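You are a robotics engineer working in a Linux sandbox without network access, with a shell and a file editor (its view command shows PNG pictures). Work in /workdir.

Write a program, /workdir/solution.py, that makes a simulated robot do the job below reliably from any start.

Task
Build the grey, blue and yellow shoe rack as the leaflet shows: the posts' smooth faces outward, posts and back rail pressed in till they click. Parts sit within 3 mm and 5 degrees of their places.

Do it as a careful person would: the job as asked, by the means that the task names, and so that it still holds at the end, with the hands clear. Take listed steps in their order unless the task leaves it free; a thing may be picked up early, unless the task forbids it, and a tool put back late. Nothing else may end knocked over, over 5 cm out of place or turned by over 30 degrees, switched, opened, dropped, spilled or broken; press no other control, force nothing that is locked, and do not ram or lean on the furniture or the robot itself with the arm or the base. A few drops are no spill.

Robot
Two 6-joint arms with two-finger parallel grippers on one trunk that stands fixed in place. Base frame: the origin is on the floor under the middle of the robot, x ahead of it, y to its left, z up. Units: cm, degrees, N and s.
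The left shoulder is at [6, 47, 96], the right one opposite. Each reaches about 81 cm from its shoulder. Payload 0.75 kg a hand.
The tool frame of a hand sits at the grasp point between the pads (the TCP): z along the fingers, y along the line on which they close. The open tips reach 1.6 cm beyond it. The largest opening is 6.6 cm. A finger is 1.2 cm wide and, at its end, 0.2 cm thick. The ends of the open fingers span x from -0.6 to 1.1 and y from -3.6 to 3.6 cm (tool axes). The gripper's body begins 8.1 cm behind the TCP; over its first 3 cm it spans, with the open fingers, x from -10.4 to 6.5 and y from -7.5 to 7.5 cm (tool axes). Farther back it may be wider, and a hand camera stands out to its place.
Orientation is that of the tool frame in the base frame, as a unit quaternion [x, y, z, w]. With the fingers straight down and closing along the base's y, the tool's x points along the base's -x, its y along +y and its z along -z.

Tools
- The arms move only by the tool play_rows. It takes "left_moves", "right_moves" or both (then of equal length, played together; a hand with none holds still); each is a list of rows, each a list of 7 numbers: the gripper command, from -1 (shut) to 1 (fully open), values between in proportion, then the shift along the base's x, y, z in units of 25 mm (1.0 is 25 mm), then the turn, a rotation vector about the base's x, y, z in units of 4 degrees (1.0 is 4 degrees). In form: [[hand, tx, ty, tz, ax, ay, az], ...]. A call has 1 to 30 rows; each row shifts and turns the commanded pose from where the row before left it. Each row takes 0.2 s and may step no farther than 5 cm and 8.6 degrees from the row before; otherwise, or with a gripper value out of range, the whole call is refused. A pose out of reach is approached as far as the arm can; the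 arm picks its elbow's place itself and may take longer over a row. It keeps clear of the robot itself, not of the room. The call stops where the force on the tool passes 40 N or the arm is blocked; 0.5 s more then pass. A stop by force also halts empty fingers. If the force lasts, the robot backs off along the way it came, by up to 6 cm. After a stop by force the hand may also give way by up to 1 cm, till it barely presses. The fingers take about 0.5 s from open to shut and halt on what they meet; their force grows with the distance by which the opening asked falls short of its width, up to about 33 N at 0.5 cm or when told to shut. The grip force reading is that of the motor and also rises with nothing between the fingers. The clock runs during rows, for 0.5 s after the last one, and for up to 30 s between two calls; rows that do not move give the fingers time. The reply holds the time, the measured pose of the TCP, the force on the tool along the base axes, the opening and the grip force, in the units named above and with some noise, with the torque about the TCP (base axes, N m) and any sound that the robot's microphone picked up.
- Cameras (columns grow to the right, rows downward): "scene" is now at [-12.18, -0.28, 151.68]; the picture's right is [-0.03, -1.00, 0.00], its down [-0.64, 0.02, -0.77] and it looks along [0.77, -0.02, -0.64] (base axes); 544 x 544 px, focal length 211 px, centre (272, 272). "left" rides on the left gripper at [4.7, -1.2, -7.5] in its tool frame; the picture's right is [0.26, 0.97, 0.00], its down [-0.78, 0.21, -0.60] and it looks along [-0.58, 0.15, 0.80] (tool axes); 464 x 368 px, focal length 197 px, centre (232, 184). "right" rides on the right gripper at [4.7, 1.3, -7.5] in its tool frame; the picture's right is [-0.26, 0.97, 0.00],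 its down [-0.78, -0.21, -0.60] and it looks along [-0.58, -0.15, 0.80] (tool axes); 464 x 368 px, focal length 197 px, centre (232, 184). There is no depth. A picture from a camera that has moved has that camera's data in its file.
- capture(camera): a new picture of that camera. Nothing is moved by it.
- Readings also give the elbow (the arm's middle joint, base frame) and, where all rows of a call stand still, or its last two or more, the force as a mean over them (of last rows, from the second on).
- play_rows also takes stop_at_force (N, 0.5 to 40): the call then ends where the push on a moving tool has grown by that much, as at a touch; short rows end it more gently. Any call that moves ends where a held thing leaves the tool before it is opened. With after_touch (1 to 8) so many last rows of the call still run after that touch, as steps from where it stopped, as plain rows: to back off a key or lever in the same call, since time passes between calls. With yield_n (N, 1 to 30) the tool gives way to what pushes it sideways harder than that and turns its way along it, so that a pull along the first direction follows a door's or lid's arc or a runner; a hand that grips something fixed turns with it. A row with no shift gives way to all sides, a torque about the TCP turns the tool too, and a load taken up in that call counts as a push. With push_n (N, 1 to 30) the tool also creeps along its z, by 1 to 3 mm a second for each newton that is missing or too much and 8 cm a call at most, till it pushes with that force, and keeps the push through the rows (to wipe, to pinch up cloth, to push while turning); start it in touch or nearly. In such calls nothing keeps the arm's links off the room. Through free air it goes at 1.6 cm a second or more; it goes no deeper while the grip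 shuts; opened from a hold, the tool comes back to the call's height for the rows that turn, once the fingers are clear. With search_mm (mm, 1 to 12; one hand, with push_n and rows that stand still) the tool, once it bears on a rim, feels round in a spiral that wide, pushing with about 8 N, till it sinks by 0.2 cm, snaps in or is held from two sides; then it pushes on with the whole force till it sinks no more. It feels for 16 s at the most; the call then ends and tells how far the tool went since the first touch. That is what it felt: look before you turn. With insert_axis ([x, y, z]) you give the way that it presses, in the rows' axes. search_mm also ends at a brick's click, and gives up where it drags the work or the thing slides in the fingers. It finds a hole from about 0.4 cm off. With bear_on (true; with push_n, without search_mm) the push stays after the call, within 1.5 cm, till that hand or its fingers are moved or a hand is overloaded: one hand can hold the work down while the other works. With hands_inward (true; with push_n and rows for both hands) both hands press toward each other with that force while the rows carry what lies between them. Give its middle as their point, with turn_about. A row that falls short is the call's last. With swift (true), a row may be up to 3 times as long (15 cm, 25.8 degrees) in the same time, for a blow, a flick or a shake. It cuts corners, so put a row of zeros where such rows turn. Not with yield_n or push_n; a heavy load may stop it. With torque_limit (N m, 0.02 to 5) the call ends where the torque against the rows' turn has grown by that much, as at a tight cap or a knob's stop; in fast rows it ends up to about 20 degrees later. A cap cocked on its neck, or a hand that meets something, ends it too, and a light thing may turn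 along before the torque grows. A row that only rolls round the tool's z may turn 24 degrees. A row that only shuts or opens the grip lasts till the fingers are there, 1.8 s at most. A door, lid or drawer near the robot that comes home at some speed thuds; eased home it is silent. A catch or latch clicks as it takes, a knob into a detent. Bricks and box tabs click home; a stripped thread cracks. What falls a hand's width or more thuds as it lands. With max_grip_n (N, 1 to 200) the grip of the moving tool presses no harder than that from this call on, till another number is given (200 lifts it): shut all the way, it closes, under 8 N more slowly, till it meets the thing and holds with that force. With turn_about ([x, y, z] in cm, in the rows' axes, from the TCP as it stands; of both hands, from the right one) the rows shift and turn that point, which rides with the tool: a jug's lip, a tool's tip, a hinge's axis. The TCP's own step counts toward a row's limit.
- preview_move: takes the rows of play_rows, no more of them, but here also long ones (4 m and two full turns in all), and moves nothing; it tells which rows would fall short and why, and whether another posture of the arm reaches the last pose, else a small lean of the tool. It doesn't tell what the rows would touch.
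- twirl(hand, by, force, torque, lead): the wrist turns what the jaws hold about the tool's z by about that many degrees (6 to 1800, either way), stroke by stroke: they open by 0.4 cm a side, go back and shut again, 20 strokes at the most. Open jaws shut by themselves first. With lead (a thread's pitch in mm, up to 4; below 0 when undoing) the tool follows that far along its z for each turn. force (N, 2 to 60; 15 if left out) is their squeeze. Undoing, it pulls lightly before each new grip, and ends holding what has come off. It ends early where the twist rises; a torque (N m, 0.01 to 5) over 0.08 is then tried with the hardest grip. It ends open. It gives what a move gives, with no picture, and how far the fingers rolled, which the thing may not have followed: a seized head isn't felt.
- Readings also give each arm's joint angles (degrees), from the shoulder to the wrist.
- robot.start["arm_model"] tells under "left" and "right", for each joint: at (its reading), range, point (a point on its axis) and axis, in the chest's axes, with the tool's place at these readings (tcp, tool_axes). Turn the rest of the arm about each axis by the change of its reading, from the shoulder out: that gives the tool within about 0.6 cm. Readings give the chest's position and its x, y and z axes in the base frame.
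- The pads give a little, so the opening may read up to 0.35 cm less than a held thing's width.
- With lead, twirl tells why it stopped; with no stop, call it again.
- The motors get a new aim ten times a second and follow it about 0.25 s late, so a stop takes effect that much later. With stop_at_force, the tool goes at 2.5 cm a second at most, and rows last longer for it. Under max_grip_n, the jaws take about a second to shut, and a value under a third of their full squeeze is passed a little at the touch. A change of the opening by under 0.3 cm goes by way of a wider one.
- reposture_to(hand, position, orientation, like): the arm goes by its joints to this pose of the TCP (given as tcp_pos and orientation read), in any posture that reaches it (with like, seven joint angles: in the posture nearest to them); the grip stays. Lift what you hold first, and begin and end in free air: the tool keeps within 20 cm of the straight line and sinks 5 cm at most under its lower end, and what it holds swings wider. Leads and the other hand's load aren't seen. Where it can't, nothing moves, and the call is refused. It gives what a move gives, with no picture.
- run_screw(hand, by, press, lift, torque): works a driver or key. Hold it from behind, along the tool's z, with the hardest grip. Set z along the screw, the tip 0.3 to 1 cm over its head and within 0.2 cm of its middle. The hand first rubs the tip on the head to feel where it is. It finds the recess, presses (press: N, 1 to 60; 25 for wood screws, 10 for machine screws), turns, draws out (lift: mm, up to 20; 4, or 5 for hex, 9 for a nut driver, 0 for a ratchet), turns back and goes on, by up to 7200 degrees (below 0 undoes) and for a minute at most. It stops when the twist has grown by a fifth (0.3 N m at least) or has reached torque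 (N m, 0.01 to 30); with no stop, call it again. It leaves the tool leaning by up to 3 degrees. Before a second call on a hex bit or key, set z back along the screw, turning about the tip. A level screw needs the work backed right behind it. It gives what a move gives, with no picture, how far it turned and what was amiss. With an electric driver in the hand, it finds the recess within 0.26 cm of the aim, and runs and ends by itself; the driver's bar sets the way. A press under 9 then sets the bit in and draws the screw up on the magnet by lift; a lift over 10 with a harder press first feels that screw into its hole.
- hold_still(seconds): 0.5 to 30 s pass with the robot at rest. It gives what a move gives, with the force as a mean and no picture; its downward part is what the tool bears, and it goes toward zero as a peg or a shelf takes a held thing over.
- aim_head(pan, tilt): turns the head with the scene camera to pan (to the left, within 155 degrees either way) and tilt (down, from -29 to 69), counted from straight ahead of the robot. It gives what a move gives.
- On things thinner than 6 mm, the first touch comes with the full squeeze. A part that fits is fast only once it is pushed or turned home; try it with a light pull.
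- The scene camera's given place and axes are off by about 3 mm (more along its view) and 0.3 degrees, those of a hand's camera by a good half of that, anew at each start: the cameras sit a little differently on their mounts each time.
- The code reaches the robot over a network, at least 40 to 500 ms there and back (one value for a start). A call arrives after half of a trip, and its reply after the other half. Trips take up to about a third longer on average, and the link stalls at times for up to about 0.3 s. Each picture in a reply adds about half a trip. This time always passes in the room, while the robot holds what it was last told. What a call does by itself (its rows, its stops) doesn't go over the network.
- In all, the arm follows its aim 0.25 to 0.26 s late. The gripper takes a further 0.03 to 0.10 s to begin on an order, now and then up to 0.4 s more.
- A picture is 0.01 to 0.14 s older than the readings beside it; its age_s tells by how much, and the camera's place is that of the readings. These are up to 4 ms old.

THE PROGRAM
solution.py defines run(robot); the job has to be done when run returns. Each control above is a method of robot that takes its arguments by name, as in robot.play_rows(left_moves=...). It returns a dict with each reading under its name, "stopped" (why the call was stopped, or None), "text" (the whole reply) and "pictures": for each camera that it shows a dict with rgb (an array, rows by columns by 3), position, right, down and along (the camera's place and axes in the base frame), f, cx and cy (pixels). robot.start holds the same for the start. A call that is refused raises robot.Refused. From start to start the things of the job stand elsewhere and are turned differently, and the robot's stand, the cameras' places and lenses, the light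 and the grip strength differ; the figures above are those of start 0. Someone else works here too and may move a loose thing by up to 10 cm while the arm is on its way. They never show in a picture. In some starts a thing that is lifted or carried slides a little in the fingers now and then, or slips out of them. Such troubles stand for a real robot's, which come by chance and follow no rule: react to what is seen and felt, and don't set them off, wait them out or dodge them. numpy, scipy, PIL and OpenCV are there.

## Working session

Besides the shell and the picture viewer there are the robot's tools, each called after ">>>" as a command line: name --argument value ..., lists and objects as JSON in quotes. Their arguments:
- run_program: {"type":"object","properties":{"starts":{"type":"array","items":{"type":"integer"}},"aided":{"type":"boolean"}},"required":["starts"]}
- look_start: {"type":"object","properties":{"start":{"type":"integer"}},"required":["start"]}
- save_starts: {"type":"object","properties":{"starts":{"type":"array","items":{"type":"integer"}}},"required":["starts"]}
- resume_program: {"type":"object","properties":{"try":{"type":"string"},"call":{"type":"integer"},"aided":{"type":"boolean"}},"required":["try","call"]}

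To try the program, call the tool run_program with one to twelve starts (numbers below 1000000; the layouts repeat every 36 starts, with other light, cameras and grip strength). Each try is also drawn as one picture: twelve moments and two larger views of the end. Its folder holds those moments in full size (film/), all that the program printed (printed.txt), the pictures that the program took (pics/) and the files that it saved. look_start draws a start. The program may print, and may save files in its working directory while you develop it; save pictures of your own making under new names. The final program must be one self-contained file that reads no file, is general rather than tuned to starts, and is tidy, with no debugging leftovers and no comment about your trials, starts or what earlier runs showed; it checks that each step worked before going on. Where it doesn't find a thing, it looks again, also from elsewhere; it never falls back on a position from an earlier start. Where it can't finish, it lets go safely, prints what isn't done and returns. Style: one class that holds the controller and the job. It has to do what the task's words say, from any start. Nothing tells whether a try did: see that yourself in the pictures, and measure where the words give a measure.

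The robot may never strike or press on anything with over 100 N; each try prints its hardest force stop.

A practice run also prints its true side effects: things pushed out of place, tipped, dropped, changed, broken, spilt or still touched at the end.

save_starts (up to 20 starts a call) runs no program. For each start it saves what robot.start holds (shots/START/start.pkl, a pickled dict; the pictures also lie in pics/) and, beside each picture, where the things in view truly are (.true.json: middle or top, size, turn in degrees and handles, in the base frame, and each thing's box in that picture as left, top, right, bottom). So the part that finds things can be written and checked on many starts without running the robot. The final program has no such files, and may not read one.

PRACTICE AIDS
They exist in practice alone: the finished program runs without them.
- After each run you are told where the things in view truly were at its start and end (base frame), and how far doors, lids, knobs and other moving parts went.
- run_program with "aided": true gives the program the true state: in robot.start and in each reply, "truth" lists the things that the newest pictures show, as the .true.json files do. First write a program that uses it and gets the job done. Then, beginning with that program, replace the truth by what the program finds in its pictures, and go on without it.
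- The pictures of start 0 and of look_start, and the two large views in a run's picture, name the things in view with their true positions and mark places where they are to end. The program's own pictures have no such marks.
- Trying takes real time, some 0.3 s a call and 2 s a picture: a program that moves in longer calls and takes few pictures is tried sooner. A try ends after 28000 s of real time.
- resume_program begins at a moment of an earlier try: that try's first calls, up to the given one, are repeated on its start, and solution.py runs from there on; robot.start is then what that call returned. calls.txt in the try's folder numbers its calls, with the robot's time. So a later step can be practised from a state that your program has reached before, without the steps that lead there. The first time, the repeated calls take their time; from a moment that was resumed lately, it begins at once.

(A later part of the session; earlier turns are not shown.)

View /tmp/m.png

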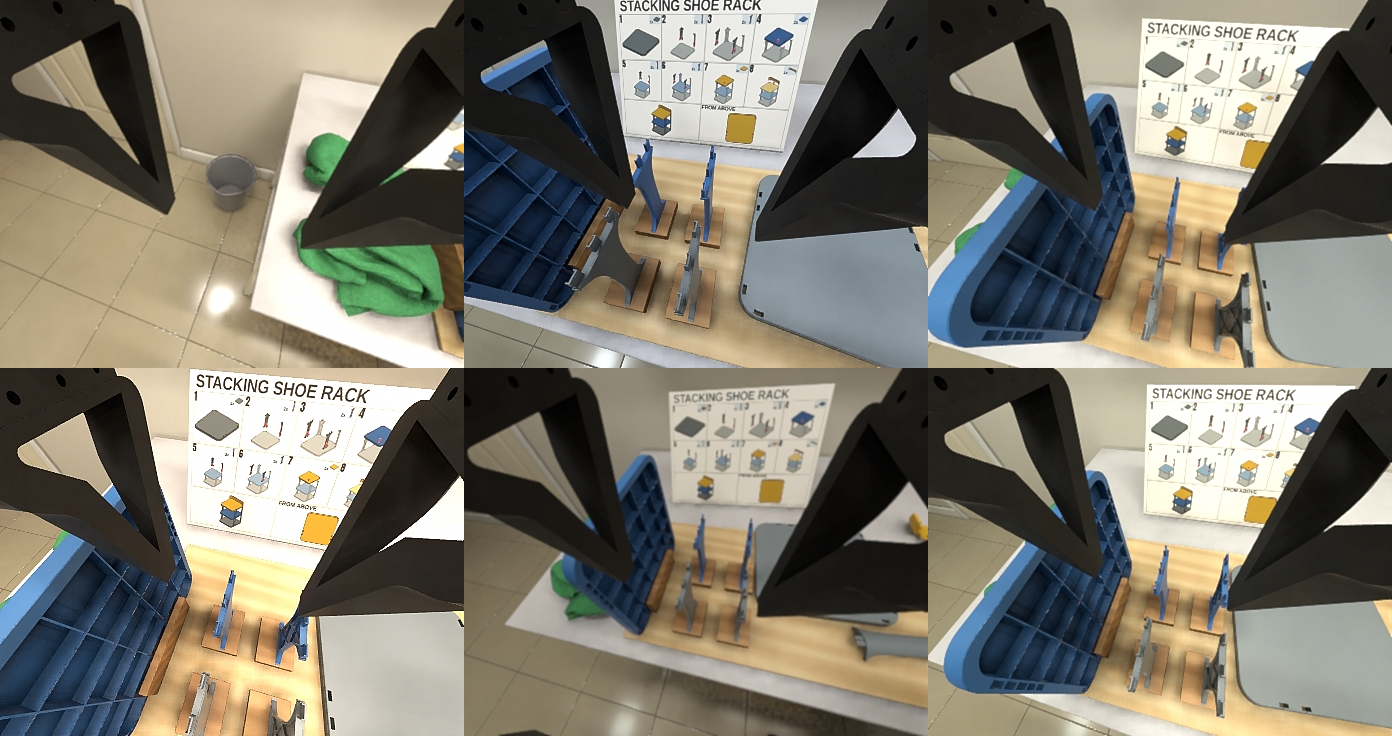

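```bash
mkdir -p /workdir/dev; cd /workdir; cat > dev/base.py <<'EOF'
import numpy as np, time, os, pickle, json
import cv2
from scipy.spatial.transform import Rotation as Rot

DOWN = np.array([[-1., 0, 0], [0, 1, 0], [0, 0, -1]])

def rz(d): return Rot.from_euler('z', d, degrees=True).as_matrix()
def ry(d): return Rot.from_euler('y', d, degrees=True).as_matrix()
def rx(d): return Rot.from_euler('x', d, degrees=True).as_matrix()

class X:
    def __init__(s, robot):
        s.robot = robot
        s.r = robot.start
        s.cmd = {h: s.pose(h) for h in ('left', 'right')}
        s.grip = {h: 1.0 for h in ('left', 'right')}
        s.log = []
    def pose(s, h):
        return np.array(s.r[h + '_tcp_pos'], float), Rot.from_quat(s.r[h + '_orientation']).as_matrix()
    def rows(s, h, p, R, step=3.0, turn=7.0, grip=None):
        p0, R0 = s.pose(h)
        d = np.array(p) - p0
        rv = np.degrees(Rot.from_matrix(R @ R0.T).as_rotvec())
        n = max(1, int(np.ceil(max(np.linalg.norm(d) / step, np.linalg.norm(rv) / turn))))
        if grip is not None: s.grip[h] = grip
        return [[s.grip[h], *(d / n / 2.5), *(rv / n / 4)] for _ in range(n)]
    def move(s, h, p, R, **kw):
        k = {a: kw.pop(a) for a in ('step', 'turn', 'grip') if a in kw}
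        rows = s.rows(h, p, R, **k)
        for i in range(0, len(rows), 30):
            s.r = s.robot.play_rows(**{h + '_moves': rows[i:i + 30]}, **kw)
            if s.r['stopped']: print('stopped', s.r['stopped']); break
        q, Q = s.pose(h)
        print(h, 'to', np.round(p, 1), 'err', np.round(q - p, 2), np.round(np.degrees(Rot.from_matrix(Q @ R.T).as_rotvec()), 1), 'F', s.r[h + '_ft_force'], 'J', s.r[h + '_joint angles'])
    def shot(s, cam, name):
        r = s.robot.capture(camera=cam)
        s.r = r
        s.log.append((name, cam, {k: v for k, v in r.items()}))
        return r['pictures'][cam]
    def save(s):
        pickle.dump(s.log, open('log.pkl', 'wb'))

def camR(h, along, up=(0, 0, 1)):
    """tool rotation so that the hand camera looks along `along` with tool -x side toward up"""
    sg = 1 if h == 'left' else -1
    a = np.array([-0.58, 0.15 * sg, 0.80]); a /= np.linalg.norm(a)
    d = np.array([-0.78, 0.21 * sg, -0.60]); d -= a * (d @ a); d /= np.linalg.norm(d)
    A = np.array(along, float); A /= np.linalg.norm(A)
    D = np.array(up, float); D = D - A * (D @ A); D /= np.linalg.norm(D)
    return np.column_stack([A, D, np.cross(A, D)]) @ np.column_stack([a, d, np.cross(a, d)]).T

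def campose(h, eye, at, up=(0, 0, 1)):
    R = camR(h, np.array(at, float) - eye, up)
    sg = 1 if h == 'left' else -1
    return np.array(eye, float) - R @ np.array([4.7, -1.25 * sg, -7.5]), R
EOF
cat > dev/e1.py <<'EOF'
def run(robot):
    x = X(robot)
    print(os.getcwd(), os.listdir('.'))
    print(dir(robot))
    t0=time.time()
    x.move('left', [35, 25, 110], DOWN)
    print(time.time()-t0, list(x.r.keys()), x.r['pictures'].keys()); print(x.r['text'])
    x.move('right', [30, -25, 115], DOWN)
    for k,(eye, at) in enumerate([([55, 29, 102], [78.3, 29, 90]), ([62, 22, 99], [78.3, 22, 94]), ([62, 30, 99], [78.3, 30, 94]), ([62, 37, 99], [78.3, 37, 94]),
                     ([63, 37, 98], [78.3, 37, 86]), ([63, 29, 98], [78.3, 29, 86]), ([63, 21, 98], [78.3, 21, 86])]):
        p, R = campose('left', eye, at)
        x.move('left', p, R)
        x.shot('left', 'leaf%d' % k)
    print(x.r['text']); print(x.r.get('truth'))
    x.save()
EOF
cat dev/base.py dev/e1.py > solution.py
```

```text
(no output)
```

>>> run_program --starts '[5]' --aided true

```text
start 5: the program crashed; ended at 7 s after 4 calls; force stops 0; side effects: none; picture: runs/004_start5/film.png
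truly, at the start (base frame, cm): grey rack shelf middle [45.5, 4.9, 75.7], turned -85.0 degrees; grey corner post middle [33.9, -17.4, 83.1], turned -90.0 degrees; grey corner post middle [33.9, -26.4, 83.1], turned -90.0 degrees; grey side post middle [35.0, 24.4, 83.1], turned -90.0 degrees; grey side post middle [35.0, 33.4, 83.1], turned -90.0 degrees; blue rack shelf middle [41.5, 43.5, 88.0], turned 0.0 degrees; blue corner post middle [44.9, -17.4, 83.1], turned -90.0 degrees; blue corner post middle [43.9, -33.3, 82.9], turned -128.0 degrees; blue side post middle [46.0, 24.4, 83.1], turned -90.0 degrees; blue side post middle [46.0, 33.4, 83.1], turned -90.0 degrees; yellow rack shelf middle [41.5, -37.5, 88.0], turned 0.0 degrees; yellow back rail middle [61.7, -30.2, 76.7], turned 89.0 degrees; rack parts board middle [45.5, 3.0, 76.9], turned -90.0 degrees; green football shirt middle [39.6, 59.7, 77.0], its own corners (two of the hem, then the upper outer ends) [[36.1, 60.8, 74.1], [37.1, 66.6, 74.2], [35.2, 62.9, 76.3], [43.1, 59.7, 74.1]], the middle of its top edge [43.0, 66.0, 74.2], 21% lying open; shoe rack leaflet middle [78.3, 28.9, 87.3], turned -90.0 degrees
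truly, at the end (base frame, cm): grey rack shelf middle [45.5, 4.9, 75.7], turned -85.0 degrees; grey corner post middle [33.9, -17.4, 83.1], turned -90.0 degrees; grey corner post middle [33.9, -26.4, 83.1], turned -90.0 degrees; grey side post middle [35.0, 24.4, 83.1], turned -90.0 degrees; grey side post middle [35.0, 33.4, 83.1], turned -90.0 degrees; blue rack shelf middle [41.5, 43.5, 88.0], turned 0.0 degrees; blue corner post middle [44.9, -17.4, 83.1], turned -90.0 degrees; blue corner post middle [43.9, -33.3, 82.9], turned -128.0 degrees; blue side post middle [46.0, 24.4, 83.1], turned -90.0 degrees; blue side post middle [46.0, 33.4, 83.1], turned -90.0 degrees; yellow rack shelf middle [41.5, -37.5, 88.0], turned 0.0 degrees; yellow back rail middle [61.7, -30.2, 76.7], turned 89.0 degrees; shoe rack leaflet middle [78.3, 28.9, 87.3], turned -90.0 degrees; rack parts board middle [45.5, 3.0, 76.9], turned -90.0 degrees; green football shirt middle [59.4, 64.3, 77.0], its own corners (two of the hem, then the upper outer ends) [[62.9, 63.2, 74.1], [61.9, 57.4, 74.2], [63.8, 61.1, 76.3], [55.9, 64.3, 74.1]], the middle of its top edge [56.0, 58.0, 74.2], 21% lying open; green football shirt middle [39.6, 59.7, 77.0], its own corners (two of the hem, then the upper outer ends) [[36.1, 60.8, 74.1], [37.1, 66.6, 74.2], [35.2, 62.9, 76.3], [43.1, 59.7, 74.1]], the middle of its top edge [43.0, 66.0, 74.2], 21% lying open
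_', '__repr__', '__setattr__', '__sizeof__', '__static_attributes__', '__str__', '__subclasshook__', '__weakref__', '_answer', '_n', 'start']
left to [ 35  25 110] err [ 0.23  0.08 -0.58] [ 0.9  0.6 -0.3] F [0.4, 0.4, -4.6] J [37.1, 2.2, 0.0, 80.8, -0.4, 98.1, 36.7]
0.7423865795135498 ['stopped', 'text', 'time_s', 'left_tcp_pos', 'left_orientation', 'left_ft_force', 'left_wrist_torque', 'left_width', 'left_gripper_force', 'left_joint angles', 'left_elbow', 'right_tcp_pos', 'right_orientation', 'right_ft_force', 'right_wrist_torque', 'right_width', 'right_gripper_force', 'right_joint angles', 'right_elbow', "left joints allow a turn about the tool's z of", 'chest position', 'chest axes', 'head pan, tilt', 'truth', 'pictures'] dict_keys([])
time_s: 1.4
left_tcp_pos: [35.23, 25.08, 109.42]
left_orientation: [0.003, 1.0, 0.008, -0.005]
left_ft_force: [0.4, 0.4, -4.6]
left_wrist_torque: [-0.09, -0.05, -0.1]
left_width: 6.61
left_gripper_force: 0.0
left_joint angles: [37.1, 2.2, 0.0, 80.8, -0.4, 98.1, 36.7]
left_elbow: [11.61, 42.64, 125.61]
right_tcp_pos: [34.14, -8.86, 99.28]
right_orientation: [-0.003, 1.0, -0.009, -0.007]
right_ft_force: [2.2, 2.4, 0.8]
right_wrist_torque: [0.02, 0.11, 0.01]
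right_width: 6.61
right_gripper_force: 0.1
right_joint angles: [53.6, 24.6, 0.0, 68.4, 0.0, 88.4, 53.2]
right_elbow: [16.28, -32.56, 120.91]
left joints allow a turn about the tool's z of: [210.0, -130.0]
chest position: [-0.01, 0.0, 96.01]
chest axes: [[1.0, 0.0, 0.0], [0.0, 1.0, 0.0], [0.0, 0.0, 1.0]]
head pan, tilt: [2.8, 42.8]
right to [ 30 -25 115] err [ 0.26  0.33 -0.32] [-0.3  0.5  0. ] F [-0.2, 1.0, -4.3] J [42.6, -3.0, 0.0, 76.8, 0.1, 106.8, 42.5]
left to [62.7 29.  97.4] err [-0.73 -0.29  0.01] [-1.   0.9 -0.4] F [-11.0, 4.9, -1.9] J [20.7, 31.9, 0.0, 63.6, -8.9, 61.1, 8.5]
Traceback (most recent call last):
  File "solution.py", line 67, in run
    x.move('left', p, R)
    ~~~~~~^^^^^^^^^^^^^^
  File "solution.py", line 29, in move
    rows = s.rows(h, p, R, **k)
  File "solution.py", line 21, in rows
    p0, R0 = s.pose(h)
             ~~~~~~^^^
  File "solution.py", line 19, in pose
    return np.array(s.r[h + '_tcp_pos'], float), Rot.from_quat(s.r[h + '_orientation']).as_matrix()
                    ~~~^^^^^^^^^^^^^^^^
KeyError: 'left_tcp_pos'
```

```bash
cd /workdir; python3 - <<'EOF'
s=open('dev/base.py').read()
s=s.replace("""        s.r = r
        s.log.append((name, cam, {k: v for k, v in r.items()}))
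""","""        s.log.append((name, cam, dict(r), dict(s.r)))
""")
open('dev/base.py','w').write(s)
EOF
cat > dev/e1.py <<'EOF'
def run(robot):
    x = X(robot)
    print(os.getcwd(), os.listdir('.'))
    x.move('left', [35, 25, 110], DOWN)
    for i in range(3):
        x.r = robot.play_rows(left_moves=[[1,0,0,0,0,0,0]]); print(x.r['left_tcp_pos'], x.r['left_ft_force'], x.r['time_s'])
    for i in range(8):
        x.r = robot.play_rows(left_moves=[[1,0.08,0,0,0,0,0]]); print(x.r['left_tcp_pos'], x.r['left_ft_force'], x.r['time_s'])
    for i in range(8):
        x.r = robot.play_rows(left_moves=[[1,-0.08,0,0,0,0,0]]); print(x.r['left_tcp_pos'], x.r['left_ft_force'], x.r['time_s'])
    x.move('right', [30, -25, 115], DOWN)
    for k,(eye, at) in enumerate([([55, 29, 102], [78.3, 29, 90]), ([62, 22, 99], [78.3, 22, 94]), ([62, 30, 99], [78.3, 30, 94]), ([62, 37, 99], [78.3, 37, 94]),
                     ([63, 37, 98], [78.3, 37, 86]), ([63, 29, 98], [78.3, 29, 86]), ([63, 21, 98], [78.3, 21, 86])]):
        p, R = campose('left', eye, at)
        x.move('left', p, R)
        x.shot('left', 'leaf%d' % k)
    print(x.log[-1][2]['text'], x.log[-1][2].keys())
    x.save()
EOF
cat dev/base.py dev/e1.py > solution.py
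```

```text
(no output)
```

>>> run_program --starts '[5]' --aided true

```text
start 5: the program ran to its end; ended at 29 s after 35 calls; force stops 0; side effects: none; picture: runs/005_start5/film.png
truly, at the start (base frame, cm): grey rack shelf middle [45.5, 4.9, 75.7], turned -85.0 degrees; grey corner post middle [33.9, -17.4, 83.1], turned -90.0 degrees; grey corner post middle [33.9, -26.4, 83.1], turned -90.0 degrees; grey side post middle [35.0, 24.4, 83.1], turned -90.0 degrees; grey side post middle [35.0, 33.4, 83.1], turned -90.0 degrees; blue rack shelf middle [41.5, 43.5, 88.0], turned 0.0 degrees; blue corner post middle [44.9, -17.4, 83.1], turned -90.0 degrees; blue corner post middle [43.9, -33.3, 82.9], turned -128.0 degrees; blue side post middle [46.0, 24.4, 83.1], turned -90.0 degrees; blue side post middle [46.0, 33.4, 83.1], turned -90.0 degrees; yellow rack shelf middle [41.5, -37.5, 88.0], turned 0.0 degrees; yellow back rail middle [61.7, -30.2, 76.7], turned 89.0 degrees; rack parts board middle [45.5, 3.0, 76.9], turned -90.0 degrees; green football shirt middle [39.6, 59.7, 77.0], its own corners (two of the hem, then the upper outer ends) [[36.1, 60.8, 74.1], [37.1, 66.6, 74.2], [35.2, 62.9, 76.3], [43.1, 59.7, 74.1]], the middle of its top edge [43.0, 66.0, 74.2], 21% lying open; shoe rack leaflet middle [78.3, 28.9, 87.3], turned -90.0 degrees
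truly, at the end (base frame, cm): grey rack shelf middle [45.5, 4.9, 75.7], turned -85.0 degrees; grey corner post middle [33.9, -17.4, 83.1], turned -90.0 degrees; grey corner post middle [33.9, -26.4, 83.1], turned -90.0 degrees; grey side post middle [35.0, 24.4, 83.1], turned -90.0 degrees; grey side post middle [35.0, 33.4, 83.1], turned -90.0 degrees; blue rack shelf middle [41.5, 43.5, 88.0], turned 0.0 degrees; blue corner post middle [44.9, -17.4, 83.1], turned -90.0 degrees; blue corner post middle [43.9, -33.3, 82.9], turned -128.0 degrees; blue side post middle [46.0, 24.4, 83.1], turned -90.0 degrees; blue side post middle [46.0, 33.4, 83.1], turned -90.0 degrees; yellow rack shelf middle [41.5, -37.5, 88.0], turned 0.0 degrees; yellow back rail middle [61.7, -30.2, 76.7], turned 89.0 degrees; shoe rack leaflet middle [78.3, 28.9, 87.3], turned -90.0 degrees; green football shirt middle [59.4, 64.3, 77.0], its own corners (two of the hem, then the upper outer ends) [[62.9, 63.2, 74.1], [61.9, 57.4, 74.2], [63.8, 61.1, 76.3], [55.9, 64.3, 74.1]], the middle of its top edge [56.0, 58.0, 74.2], 21% lying open; green football shirt middle [39.6, 59.7, 77.0], its own corners (two of the hem, then the upper outer ends) [[36.1, 60.8, 74.1], [37.1, 66.6, 74.2], [35.2, 62.9, 76.3], [43.1, 59.7, 74.1]], the middle of its top edge [43.0, 66.0, 74.2], 21% lying open
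/workdir/runs/005_start5 ['.link', 'solution.py', 'printed.txt', 'pics']
left to [ 35  25 110] err [ 0.26  0.15 -0.56] [ 0.7  0.7 -0.3] F [0.4, 0.4, -4.6] J [36.8, 2.2, 0.0, 80.8, -0.1, 98.0, 36.5]
[35.25, 25.15, 109.47] [-0.3, 0.3, -4.4] 2.2
[35.25, 25.13, 109.51] [0.1, 1.1, -4.8] 3.0
[35.25, 25.12, 109.53] [0.7, 0.1, -4.3] 3.8
[35.32, 25.09, 109.74] [-2.8, 1.8, -4.8] 4.5
[35.35, 25.07, 109.91] [-4.3, 1.8, -5.2] 5.3
[35.46, 25.01, 110.08] [-7.2, 4.0, -4.5] 6.1
[35.55, 24.92, 110.1] [-6.8, 4.4, -4.7] 6.9
[35.77, 24.92, 110.03] [-5.6, 3.6, -4.7] 7.7
[35.88, 24.92, 109.99] [-7.3, 3.6, -5.0] 8.5
[36.16, 24.87, 110.04] [-6.5, 3.6, -4.9] 9.3
[36.28, 24.9, 110.1] [-6.9, 3.7, -4.4] 10.1
[36.35, 24.87, 110.0] [-2.5, 1.3, -2.9] 10.9
[36.35, 24.87, 110.0] [4.0, -3.0, 3.3] 11.7
[36.3, 24.92, 109.85] [6.8, -4.4, 3.7] 12.5
[36.14, 25.02, 109.84] [7.2, -4.9, 2.5] 13.2
[36.04, 25.09, 109.86] [8.7, -5.0, 3.6] 14.1
[35.8, 25.02, 109.88] [7.4, -4.4, 4.8] 14.8
[35.64, 25.08, 109.87] [7.1, -4.0, 4.0] 15.6
[35.52, 25.03, 109.88] [8.1, -4.0, 3.9] 16.4
right to [ 30 -25 115] err [ 0.12  0.43 -0.08] [-0.2  0.9  0. ] F [-0.9, 0.8, -3.4] J [42.7, -2.7, 0.0, 76.0, 0.4, 107.6, 42.8]
left to [62.7 29.  97.4] err [-1.02 -0.1  -0.28] [-0.4  0.8 -0.5] F [-10.0, 3.5, -1.5] J [20.9, 31.2, 0.0, 65.3, -9.7, 60.1, 8.8]
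left to [70.3 22.  95.8] err [ 0.26  0.22 -0.65] [0.1 0.4 0.1] F [-9.3, 5.4, -1.0] J [25.2, 60.6, 0.0, 18.2, -16.0, 69.1, 11.9]
left to [70.3 30.  95.8] err [ 0.36 -0.2  -0.9 ] [0.3 0.4 0.3] F [18.0, -6.4, 1.5] J [18.2, 46.4, 0.0, 46.0, -13.7, 54.2, 8.2]
left to [70.3 37.  95.8] err [-0.15 -0.15  0.21] [-0.3  0.1 -0.3] F [15.0, -3.5, 0.9] J [10.9, 39.2, 0.0, 57.1, -8.4, 48.4, -0.5]
left to [69.6 37.  92. ] err [-0.29 -0.17  1.37] [-0.5 -2.5  0.1] F [-10.0, 1.0, -0.5] J [10.0, 59.3, 0.0, 18.8, -2.8, 84.6, -4.9]
left to [69.6 29.  92. ] err [-0.3   7.84  1.48] [-0.4 -2.4  0. ] F [-7.6, 1.9, 0.3] J [10.0, 60.9, 0.0, 15.4, -2.9, 86.5, -5.1]
left to [69.6 21.  92. ] err [-0.39 15.12  1.38] [-0.3 -2.4 -0.1] F [-3.8, 1.7, 0.1] J [10.7, 60.9, 0.0, 15.4, -3.2, 86.4, -4.6]
taken dict_keys(['stopped', 'text', 'taken', 'truth', 'pictures'])
```

```bash
cd /workdir; ls runs/005_start5 runs/005_start5/pics; cat runs/005_start5/calls.txt | tail -16 | cut -c1-250; python3 -c "
import cv2,os,numpy as np,pickle
L=pickle.load(open('runs/005_start5/log.pkl','rb'))
ims=[cv2.resize(l[2]['pictures'][l[1]]['rgb'][::-1,::-1,::-1],None,fx=1.7,fy=1.7,interpolation=cv2.INTER_CUBIC) for l in L]
cv2.imwrite('/tmp/m.png',np.vstack([np.hstack([ims[0],ims[1]]),np.hstack([ims[2],ims[3]])]))
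cv2.imwrite('/tmp/m2.png',np.vstack([np.hstack([ims[4],ims[5]])]))
"
```

```text
runs/005_start5:
calls.txt
film
film.png
log.pkl
pics
printed.txt
solution.py

runs/005_start5/pics:
000_left.json
000_left.png
000_right.json
000_right.png
000_scene.json
000_scene.png
026_left.json
026_left.png
029_left.json
029_left.png
031_left.json
031_left.png
033_left.json
033_left.png
036_left.json
036_left.png
038_left.json
038_left.png
040_left.json
040_left.png
20 16.4 s play_rows
21 18.6 s play_rows
22 21.4 s play_rows
23 21.5 s capture
24 23.0 s play_rows
25 23.0 s capture
26 24.3 s play_rows
27 24.4 s capture
28 25.6 s play_rows
29 25.7 s capture
30 26.9 s play_rows
31 27.0 s capture
32 27.9 s play_rows
33 27.9 s capture
34 28.8 s play_rows
35 28.9 s capture
```

View /tmp/m.png

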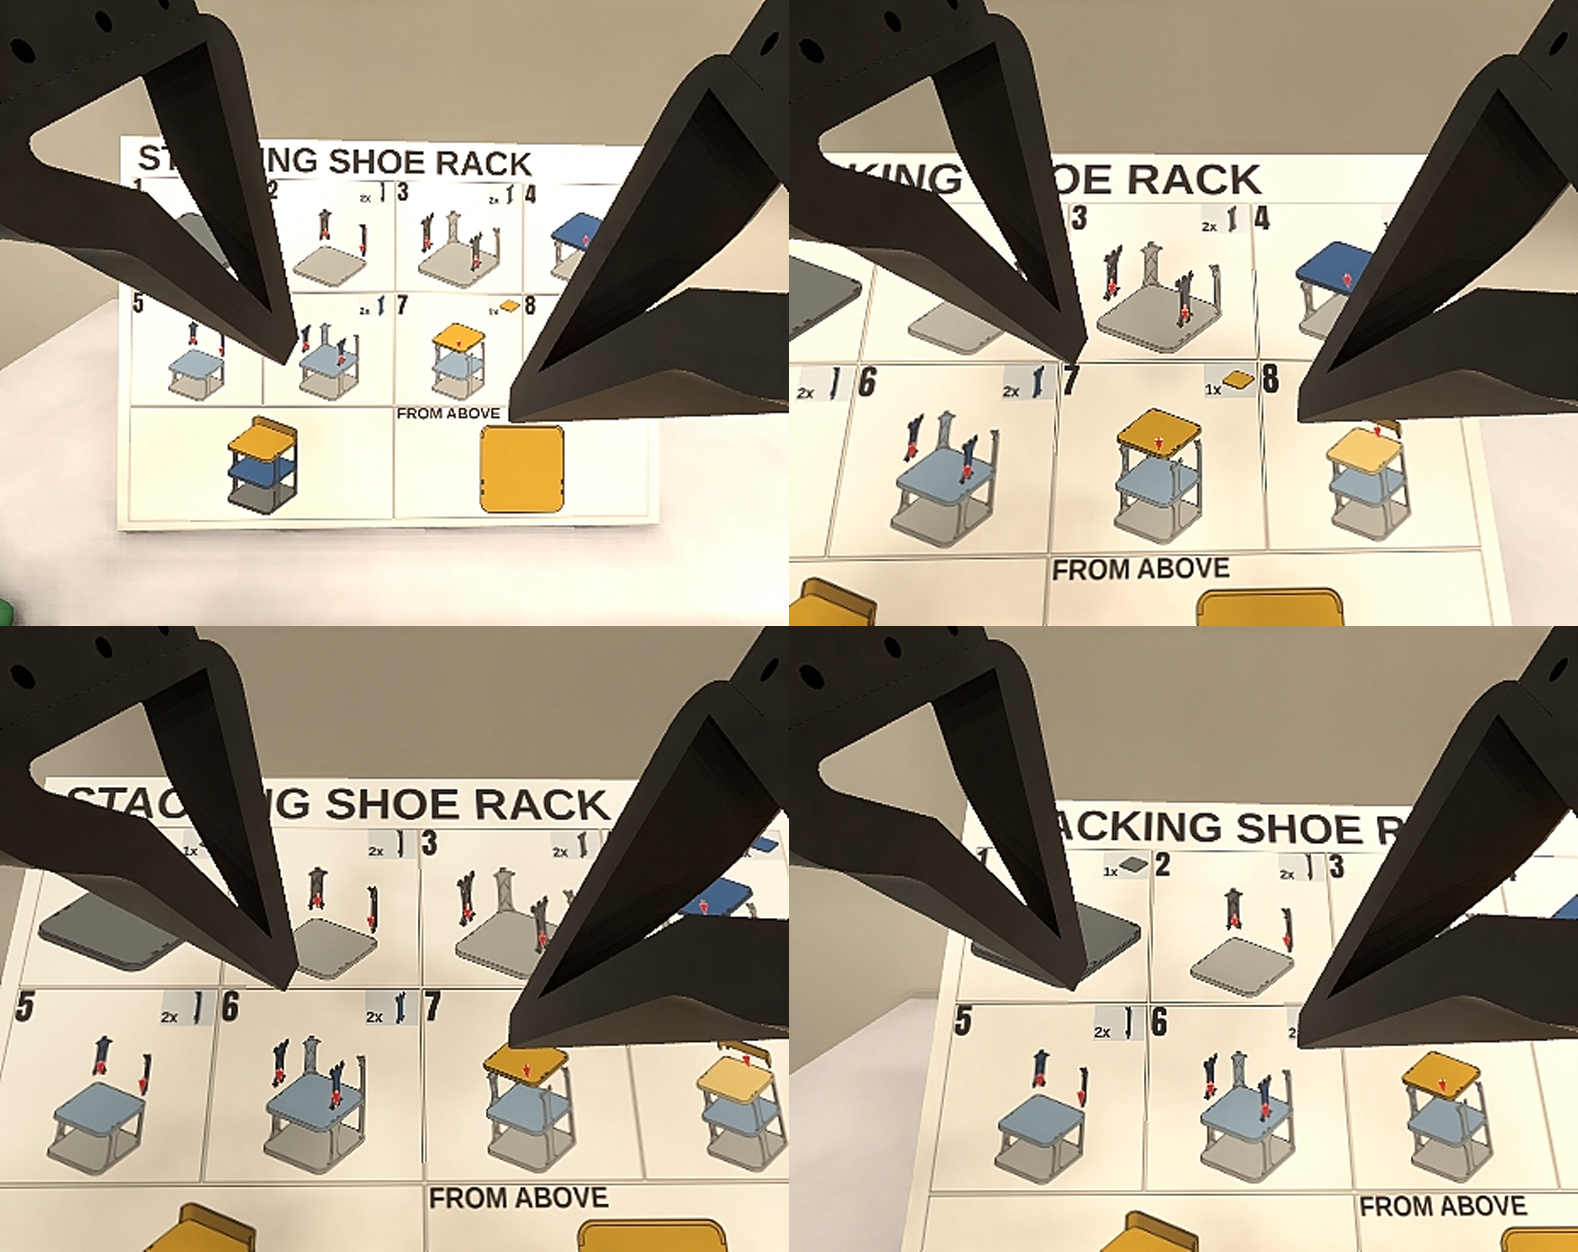

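```bash
cd /workdir; cat > dev/kin.py <<'EOF'
import numpy as np, pickle
from scipy.spatial.transform import Rotation as Rot
if __name__=='__main__':
    np.set_printoptions(precision=3,suppress=True)
    for s in (0,3,5):
        st=pickle.load(open(f'shots/{s}/start.pkl','rb'))
        for h in ('left','right'):
            m=st['arm_model'][h]
            P=np.array(m['point']);A=np.array(m['axis']);q=np.array(m['at'])
            tcp=np.array(m['tcp']);T=np.array(m['tool_axes']).T
            # undo to zero config
            P=P.copy();A=A.copy()
            for j in (6,5,4,3,1,0):
                pass
            for j in (0,1,3,4,5,6):
                R=Rot.from_rotvec(-np.radians(q[j])*A[j]/np.linalg.norm(A[j])).as_matrix()
                c=P[j].copy()
                for k in range(j+1,7):
                    P[k]=c+R@(P[k]-c);A[k]=R@A[k]
                tcp=c+R@(tcp-c);T=R@T
            print(s,h);print(np.hstack([P,A]));print(tcp);print(T)
EOF
python3 dev/kin.py | head -60
```

```text
0 left
[[ 6.    47.    -4.8    0.     0.    -1.   ]
 [ 6.    47.     0.    -0.     1.     0.   ]
 [ 6.    47.     0.     0.     0.     0.   ]
 [11.953 47.005 29.996 -0.     1.     0.   ]
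 [11.943 47.004 49.998  0.    -0.    -1.   ]
 [11.948 47.007 59.995 -0.     1.     0.   ]
 [11.949 47.005 70.467  0.     0.    -1.   ]]
[11.943 46.999 79.969]
[[ 1.     0.001 -0.001]
 [-0.001  1.    -0.   ]
 [ 0.001  0.     1.   ]]
0 right
[[  6.    -47.     -4.81    0.      0.      1.   ]
 [  6.    -47.      0.      0.      1.      0.   ]
 [  6.    -47.      0.      0.      0.      0.   ]
 [ 11.959 -47.     30.001   0.      1.     -0.   ]
 [ 11.961 -46.997  49.993   0.      0.      1.   ]
 [ 11.958 -47.003  59.999  -0.      1.      0.   ]
 [ 11.961 -47.007  70.482   0.     -0.      1.   ]]
[ 11.96  -46.999  79.974]
[[ 1.    -0.001 -0.001]
 [ 0.001  1.    -0.   ]
 [ 0.001 -0.     1.   ]]
3 left
[[ 6.    47.    -4.81   0.     0.    -1.   ]
 [ 6.    47.     0.    -0.     1.     0.   ]
 [ 6.    47.     0.     0.     0.     0.   ]
 [11.95  47.002 30.001 -0.     1.     0.   ]
 [11.945 47.001 50.006  0.     0.    -1.   ]
 [11.947 46.993 60.003 -0.     1.     0.   ]
 [11.94  46.997 70.476  0.     0.    -1.   ]]
[11.939 47.003 79.979]
[[ 1.     0.001 -0.001]
 [-0.001  1.    -0.   ]
 [ 0.001  0.     1.   ]]
3 right
[[  6.    -47.     -4.8     0.      0.      1.   ]
 [  6.    -47.      0.      0.      1.      0.   ]
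 [  6.    -47.      0.      0.      0.      0.   ]
 [ 11.953 -46.994  30.001   0.      1.     -0.   ]
 [ 11.952 -46.996  50.004  -0.      0.      1.   ]
 [ 11.946 -46.997  59.999   0.      1.     -0.   ]
 [ 11.944 -46.996  70.481  -0.     -0.      1.   ]]
[ 11.926 -46.999  79.983]
[[ 1.    -0.001 -0.001]
 [ 0.001  1.    -0.   ]
 [ 0.001  0.     1.   ]]
5 left
[[ 6.    47.    -4.8    0.     0.    -1.   ]
 [ 6.    47.     0.     0.     1.     0.   ]
 [ 6.    47.     0.     0.     0.     0.   ]
 [11.953 47.    29.998  0.     1.    -0.   ]
 [11.95  46.996 49.996  0.     0.    -1.   ]
 [11.944 46.995 60.    -0.     1.     0.   ]
 [11.946 46.993 70.472  0.     0.    -1.   ]]
[11.938 47.    79.975]
[[ 1.     0.001 -0.001]
 [-0.001  1.    -0.   ]
 [ 0.001  0.     1.   ]]
```

```bash
cd /workdir; cat >> dev/base.py <<'EOF'

def ik_all(h, p, R):
    sg = -1 if h == 'left' else 1
    sh = np.array([6., -47. * sg, 96.])
    w = np.array(p, float) - 19.98 * R[:, 2] - sh
    L1, L2, off = np.hypot(5.95, 30), 30., np.arctan2(5.95, 30)
    d = np.linalg.norm(w)
    c = (d * d - L1 * L1 - L2 * L2) / (2 * L1 * L2)
    if abs(c) > 1: return []
    e = np.arccos(c)
    q0 = np.arctan2(w[1], w[0])
    q1 = np.arctan2(np.hypot(w[0], w[1]), w[2]) - np.arctan2(L2 * np.sin(e), L1 + L2 * c) - off
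    q3 = e + off
    M = (rz(np.degrees(q0)) @ ry(np.degrees(q1 + q3))).T @ R
    q5 = np.arccos(np.clip(M[2, 2], -1, 1)); q4 = np.arctan2(M[1, 2], M[0, 2]); q6 = np.arctan2(M[2, 1], -M[2, 0])
    out = []
    for a, b, c_ in ((q4, q5, q6), (q4 + np.pi, -q5, q6 + np.pi)):
        q = np.degrees([sg * q0, q1, 0, q3, sg * a, b, sg * c_]); q = (q + 180) % 360 - 180
        if abs(q[0]) < 175 and -104 < q[1] < 70 and q[3] < 178 and abs(q[4]) < 175 and -105 < q[5] < 126 and abs(q[6]) < 175: out.append(q)
    return out
EOF
cat > /tmp/t.py <<'EOF'
exec(open('dev/base.py').read())
np.set_printoptions(precision=1,suppress=True)
print(ik_all('left',[31.66, 15.88, 104.0],Rot.from_quat([0.001, 1.0, 0.008, -0.006]).as_matrix()))
print(ik_all('right',[27.82, -7.59, 105.06],Rot.from_quat([-0.004, 1.0, -0.009, -0.005]).as_matrix()))
EOF
python3 /tmp/t.py; pip list 2>/dev/null | head -40; which gcc g++ cc
```

```text
[array([50.5,  9.3,  0. , 81.9, -0.1, 89.9, 50.4])]
[array([61. , 19.4,  0. , 65.4, -0. , 96.4, 60.6])]which: no gcc in (/usr/local/sbin:/usr/local/bin:/usr/sbin:/usr/bin:/sbin:/bin)
which: no g++ in (/usr/local/sbin:/usr/local/bin:/usr/sbin:/usr/bin:/sbin:/bin)
which: no cc in (/usr/local/sbin:/usr/local/bin:/usr/sbin:/usr/bin:/sbin:/bin)
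```

```bash
cd /workdir; cat > dev/e2.py <<'EOF'
def run(robot):
    x = X(robot)
    def view(h, eye, at, up, name):
        p, R = campose(h, eye, at, up)
        if not ik_all(h, p, R): print('no ik', name); return
        x.move(h, p, R); x.shot(h, name)
    x.move('left', [30, 25, 112], DOWN)
    # corner posts from above
    view('right', [34.1, -32.2, 104], [34.1, -32.2, 91], (1, 0, 0), 'cp_top')
    view('right', [27, -32.2, 102], [34.1, -32.2, 91], (0, 0, 1), 'cp_front')
    view('right', [39, -36.5, 106], [39, -36.5, 91], (1, 0, 0), 'cp_top4')
    view('right', [44, -37, 108], [55.9, -37.8, 80], (0, 0, 1), 'rail')
    view('right', [34, -22, 104], [36, -32.2, 88], (1, 0, 0.3), 'cp_left')
    view('right', [36, -14, 108], [44, -10, 76], (0, 0, 1), 'shelf')
    view('right', [30, -20, 93], [34, -20, 76], (1, 0, 0), 'shelf_c1')
    view('right', [36, -19, 90], [43, -21, 76], (1, 0, 0), 'shelf_c2')
    view('right', [46, -19, 90], [55, -22, 76], (1, 0, 0), 'shelf_c3')
    x.move('right', [35, -20, 110], DOWN)
    view('right', [25, -30, 105], [42, -52, 90], (0, 0, 1), 'yellow')
    x.move('right', [30, -30, 115], DOWN)
    view('left', [34.1, 9.6, 104], [34.1, 9.6, 91], (1, 0, 0), 'sp_top')
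    view('left', [28, 12, 102], [34.1, 9.6, 91], (0, 0, 1), 'sp_front')
    view('left', [30, 2, 100], [36, 9.6, 85], (0, 0, 1), 'sp_right')
    view('left', [28, 0, 90], [35, 1, 76], (1, 0, 0), 'shelf_c4')
    x.move('left', [30, 5, 105], DOWN)
    view('left', [30, 8, 104], [40, 28.9, 90], (0, 0, 1), 'blue')
    x.save()
EOF
cat dev/base.py dev/e2.py > solution.py
cat > dev/mont.py <<'EOF'
import cv2,sys,pickle,numpy as np
run=sys.argv[1]; idx=sys.argv[2]; sc=float(sys.argv[3]) if len(sys.argv)>3 else 1.7; cols=int(sys.argv[4]) if len(sys.argv)>4 else 2
L=pickle.load(open(f'{run}/log.pkl','rb'))
idx=list(range(len(L))) if idx=='all' else [int(i) for i in idx.split(',')]
ims=[]
for i in idx:
    l=L[i]; im=l[2]['pictures'][l[1]]['rgb'][:,:,::-1]
    if l[1]!='scene': im=im[::-1,::-1]
    else: im=cv2.resize(im,(464,464))[48:416]
    im=cv2.resize(np.ascontiguousarray(im),None,fx=sc,fy=sc,interpolation=cv2.INTER_CUBIC)
    cv2.putText(im,f'{i} {l[0]}',(5,20),0,0.6,(0,0,255),2); ims.append(im)
while len(ims)%cols: ims.append(np.zeros_like(ims[0]))
cv2.imwrite(sys.argv[5] if len(sys.argv)>5 else '/tmp/m.png',np.vstack([np.hstack(ims[i:i+cols]) for i in range(0,len(ims),cols)]))
EOF
```

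```text
(no output)
```

>>> run_program --starts '[3]' --aided true

```text
start 3: the program ran to its end; ended at 40 s after 34 calls; force stops 0; side effects: none; picture: runs/006_start3/film.png
truly, at the start (base frame, cm): grey rack shelf middle [45.0, -10.0, 75.7], turned 84.0 degrees; grey corner post middle [34.1, -32.2, 83.1], turned -89.0 degrees; grey corner post middle [34.3, -41.2, 83.1], turned -89.0 degrees; grey side post middle [34.1, 9.6, 83.1], turned -89.0 degrees; grey side post middle [33.9, 18.6, 83.1], turned -89.0 degrees; blue rack shelf middle [40.2, 28.9, 88.0], turned 1.0 degrees; blue corner post middle [45.1, -32.0, 83.1], turned -89.0 degrees; blue corner post middle [45.3, -41.0, 83.1], turned -89.0 degrees; blue side post middle [45.1, 9.9, 83.1], turned -89.0 degrees; blue side post middle [44.9, 18.9, 83.1], turned -89.0 degrees; yellow rack shelf middle [42.1, -52.1, 88.0], turned 1.0 degrees; yellow back rail middle [55.9, -37.8, 77.9], turned -89.0 degrees; rack parts board middle [45.1, -11.5, 76.9], turned -89.0 degrees; green football shirt middle [39.6, 44.7, 77.0], its own corners (two of the hem, then the upper outer ends) [[36.1, 45.8, 74.1], [37.1, 51.6, 74.2], [35.2, 47.9, 76.3], [43.1, 44.7, 74.1]], the middle of its top edge [43.0, 51.1, 74.2], 21% lying open
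truly, at the end (base frame, cm): grey rack shelf middle [45.0, -10.0, 75.7], turned 84.0 degrees; grey corner post middle [34.1, -32.2, 83.1], turned -89.0 degrees; grey corner post middle [34.3, -41.2, 83.1], turned -89.0 degrees; grey side post middle [34.1, 9.6, 83.1], turned -89.0 degrees; grey side post middle [33.9, 18.6, 83.1], turned -89.0 degrees; blue rack shelf middle [40.2, 28.9, 88.0], turned 1.0 degrees; blue corner post middle [45.1, -32.0, 83.1], turned -89.0 degrees; blue corner post middle [45.3, -41.0, 83.1], turned -89.0 degrees; blue side post middle [45.1, 9.9, 83.1], turned -89.0 degrees; blue side post middle [44.9, 18.9, 83.1], turned -89.0 degrees; yellow rack shelf middle [42.1, -52.1, 88.0], turned 1.0 degrees; yellow back rail middle [55.9, -37.8, 77.9], turned -89.0 degrees; rack parts board middle [45.1, -11.5, 76.9], turned -89.0 degrees; green football shirt middle [39.6, 44.7, 77.0], its own corners (two of the hem, then the upper outer ends) [[36.1, 45.8, 74.1], [37.1, 51.6, 74.2], [35.2, 47.9, 76.3], [43.1, 44.7, 74.1]], the middle of its top edge [43.0, 51.1, 74.2], 21% lying open
left to [ 30  25 112] err [ 0.51 -0.29  0.22] [-0.3  0.1 -0.1] F [6.5, -5.6, 2.4] J [42.1, -4.3, 0.0, 83.1, 0.4, 101.1, 42.1]
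right to [ 33.5 -32.2  95.1] err [-0.04  0.21  0.55] [ 0.6 -0.8 -0.9] F [0.1, -0.1, 2.9] J [20.6, 16.2, 0.0, 96.0, 12.9, 101.5, 5.0]
right to [ 31.3 -32.2  94.2] err [ 0.06 -0.31 -0.38] [-0.   1.9  0.4] F [5.4, 2.1, 1.3] J [28.0, -4.0, 0.0, 119.0, 2.6, 70.3, 11.7]
right to [ 38.4 -36.5  97.1] err [-0.33  0.05 -0.22] [-0.6 -1.2 -0.2] F [-6.2, -0.7, -1.4] J [13.8, 21.0, 0.0, 86.0, 7.8, 107.9, -0.7]
right to [ 46.9 -37.2  99.6] err [-0.07  0.32  0.04] [0.6 1.1 0.9] F [-8.3, -1.8, -2.0] J [12.0, 22.8, 0.0, 71.8, 4.0, 99.8, 0.2]
right to [ 34.3 -26.8  96.4] err [ 0.45 -0.3   0.38] [ 0.  -1.6  0.5] F [-0.4, -0.6, 2.3] J [35.8, 25.8, 0.0, 79.5, -2.2, 113.0, 38.1]
right to [ 37.6 -13.2  99.2] err [-0.02 -0.43 -0.43] [-1.5  0.4 -1.1] F [-9.6, -8.8, -2.6] J [44.1, 38.3, 0.0, 48.8, 6.2, 114.3, 5.3]
right to [ 31.5 -20.   84.2] err [-0.42  0.33 -0.29] [-0.2  0.2  1.6] F [5.7, 5.9, -2.3] J [39.9, 27.2, 0.0, 99.2, 14.8, 73.5, 16.6]
right to [ 39.4 -20.2  81.8] err [-0.45 -0.    0.55] [ 0.7 -0.2  0.1] F [-5.7, -4.4, 0.9] J [38.9, 33.4, 0.0, 88.6, 0.5, 70.8, 24.3]
right to [ 50.2 -20.7  82.3] err [ 0.03  0.03 -0.4 ] [ 0.2 -0.2 -0.5] F [-10.6, -5.9, 1.0] J [33.7, 49.6, 0.0, 59.0, -7.5, 82.2, 21.5]
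right to [ 35 -20 110] err [ 1.19  0.11 -0.69] [-1.6  0.7  0.2] F [1.1, 0.5, -3.6] J [42.2, 11.0, 0.0, 69.5, -0.7, 101.2, 41.8]
right to [ 29.6 -36.  100.2] err [-0.41 -0.01  1.09] [-0.2 -1.4  0.4] F [5.2, 2.7, 1.3] J [45.0, -19.1, 0.0, 122.6, -26.0, 80.3, 87.6]
right to [ 30 -30 115] err [-0.12  0.02 -0.22] [ 0.2  0.  -0.3] F [-5.0, -2.1, -4.1] J [35.3, -10.5, 0.0, 84.7, 0.2, 105.7, 35.7]
left to [33.5  9.6 95.1] err [-0.29  0.55 -0.03] [ 0.4 -0.5  1.4] F [-9.5, 9.0, -2.1] J [43.2, 40.0, 0.0, 57.7, 25.5, 108.4, 32.2]
left to [31.8 10.6 94. ] err [-0.01 -0.49 -0.62] [ 0.6  1.4 -0.4] F [6.6, -7.7, -0.6] J [53.5, 25.4, 0.0, 78.7, 3.7, 82.6, 15.9]
left to [32.7  5.4 92.2] err [-0.11  0.57  0.57] [ 1.8 -0.9 -1. ] F [-3.5, 7.2, -0.1] J [56.2, 28.8, 0.0, 74.1, 2.2, 77.3, 91.6]
left to [31.4  0.6 81.8] err [-0.06  0.13 -0.08] [0.2 0.6 1. ] F [-7.4, 12.4, 0.7] J [58.5, 51.7, 0.0, 55.2, 7.2, 82.6, 43.5]
left to [ 30   5 105] err [ 0.32 -0.57 -1.34] [ 1.   0.7 -1. ] F [-0.4, 1.1, -3.7] J [60.2, 29.2, 0.0, 52.5, 0.2, 99.6, 59.2]
left to [33.1 14.6 98.9] err [-0.39 -0.52  0.89] [ 1.3 -1.3 -1.7] F [5.2, -8.4, 1.4] J [60.1, 21.2, 0.0, 76.1, -19.9, 95.6, 108.4]
```

```bash
cd /workdir; python3 dev/mont.py runs/006_start3 0,1,2,3,4,9 1.6 2 /tmp/m.png; python3 dev/mont.py runs/006_start3 5,6,7,8,13,14 1.6 2 /tmp/m2.png;  python3 dev/mont.py runs/006_start3 10,11,12 1.6 2 /tmp/m3.png
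```

```text
(no output)
```

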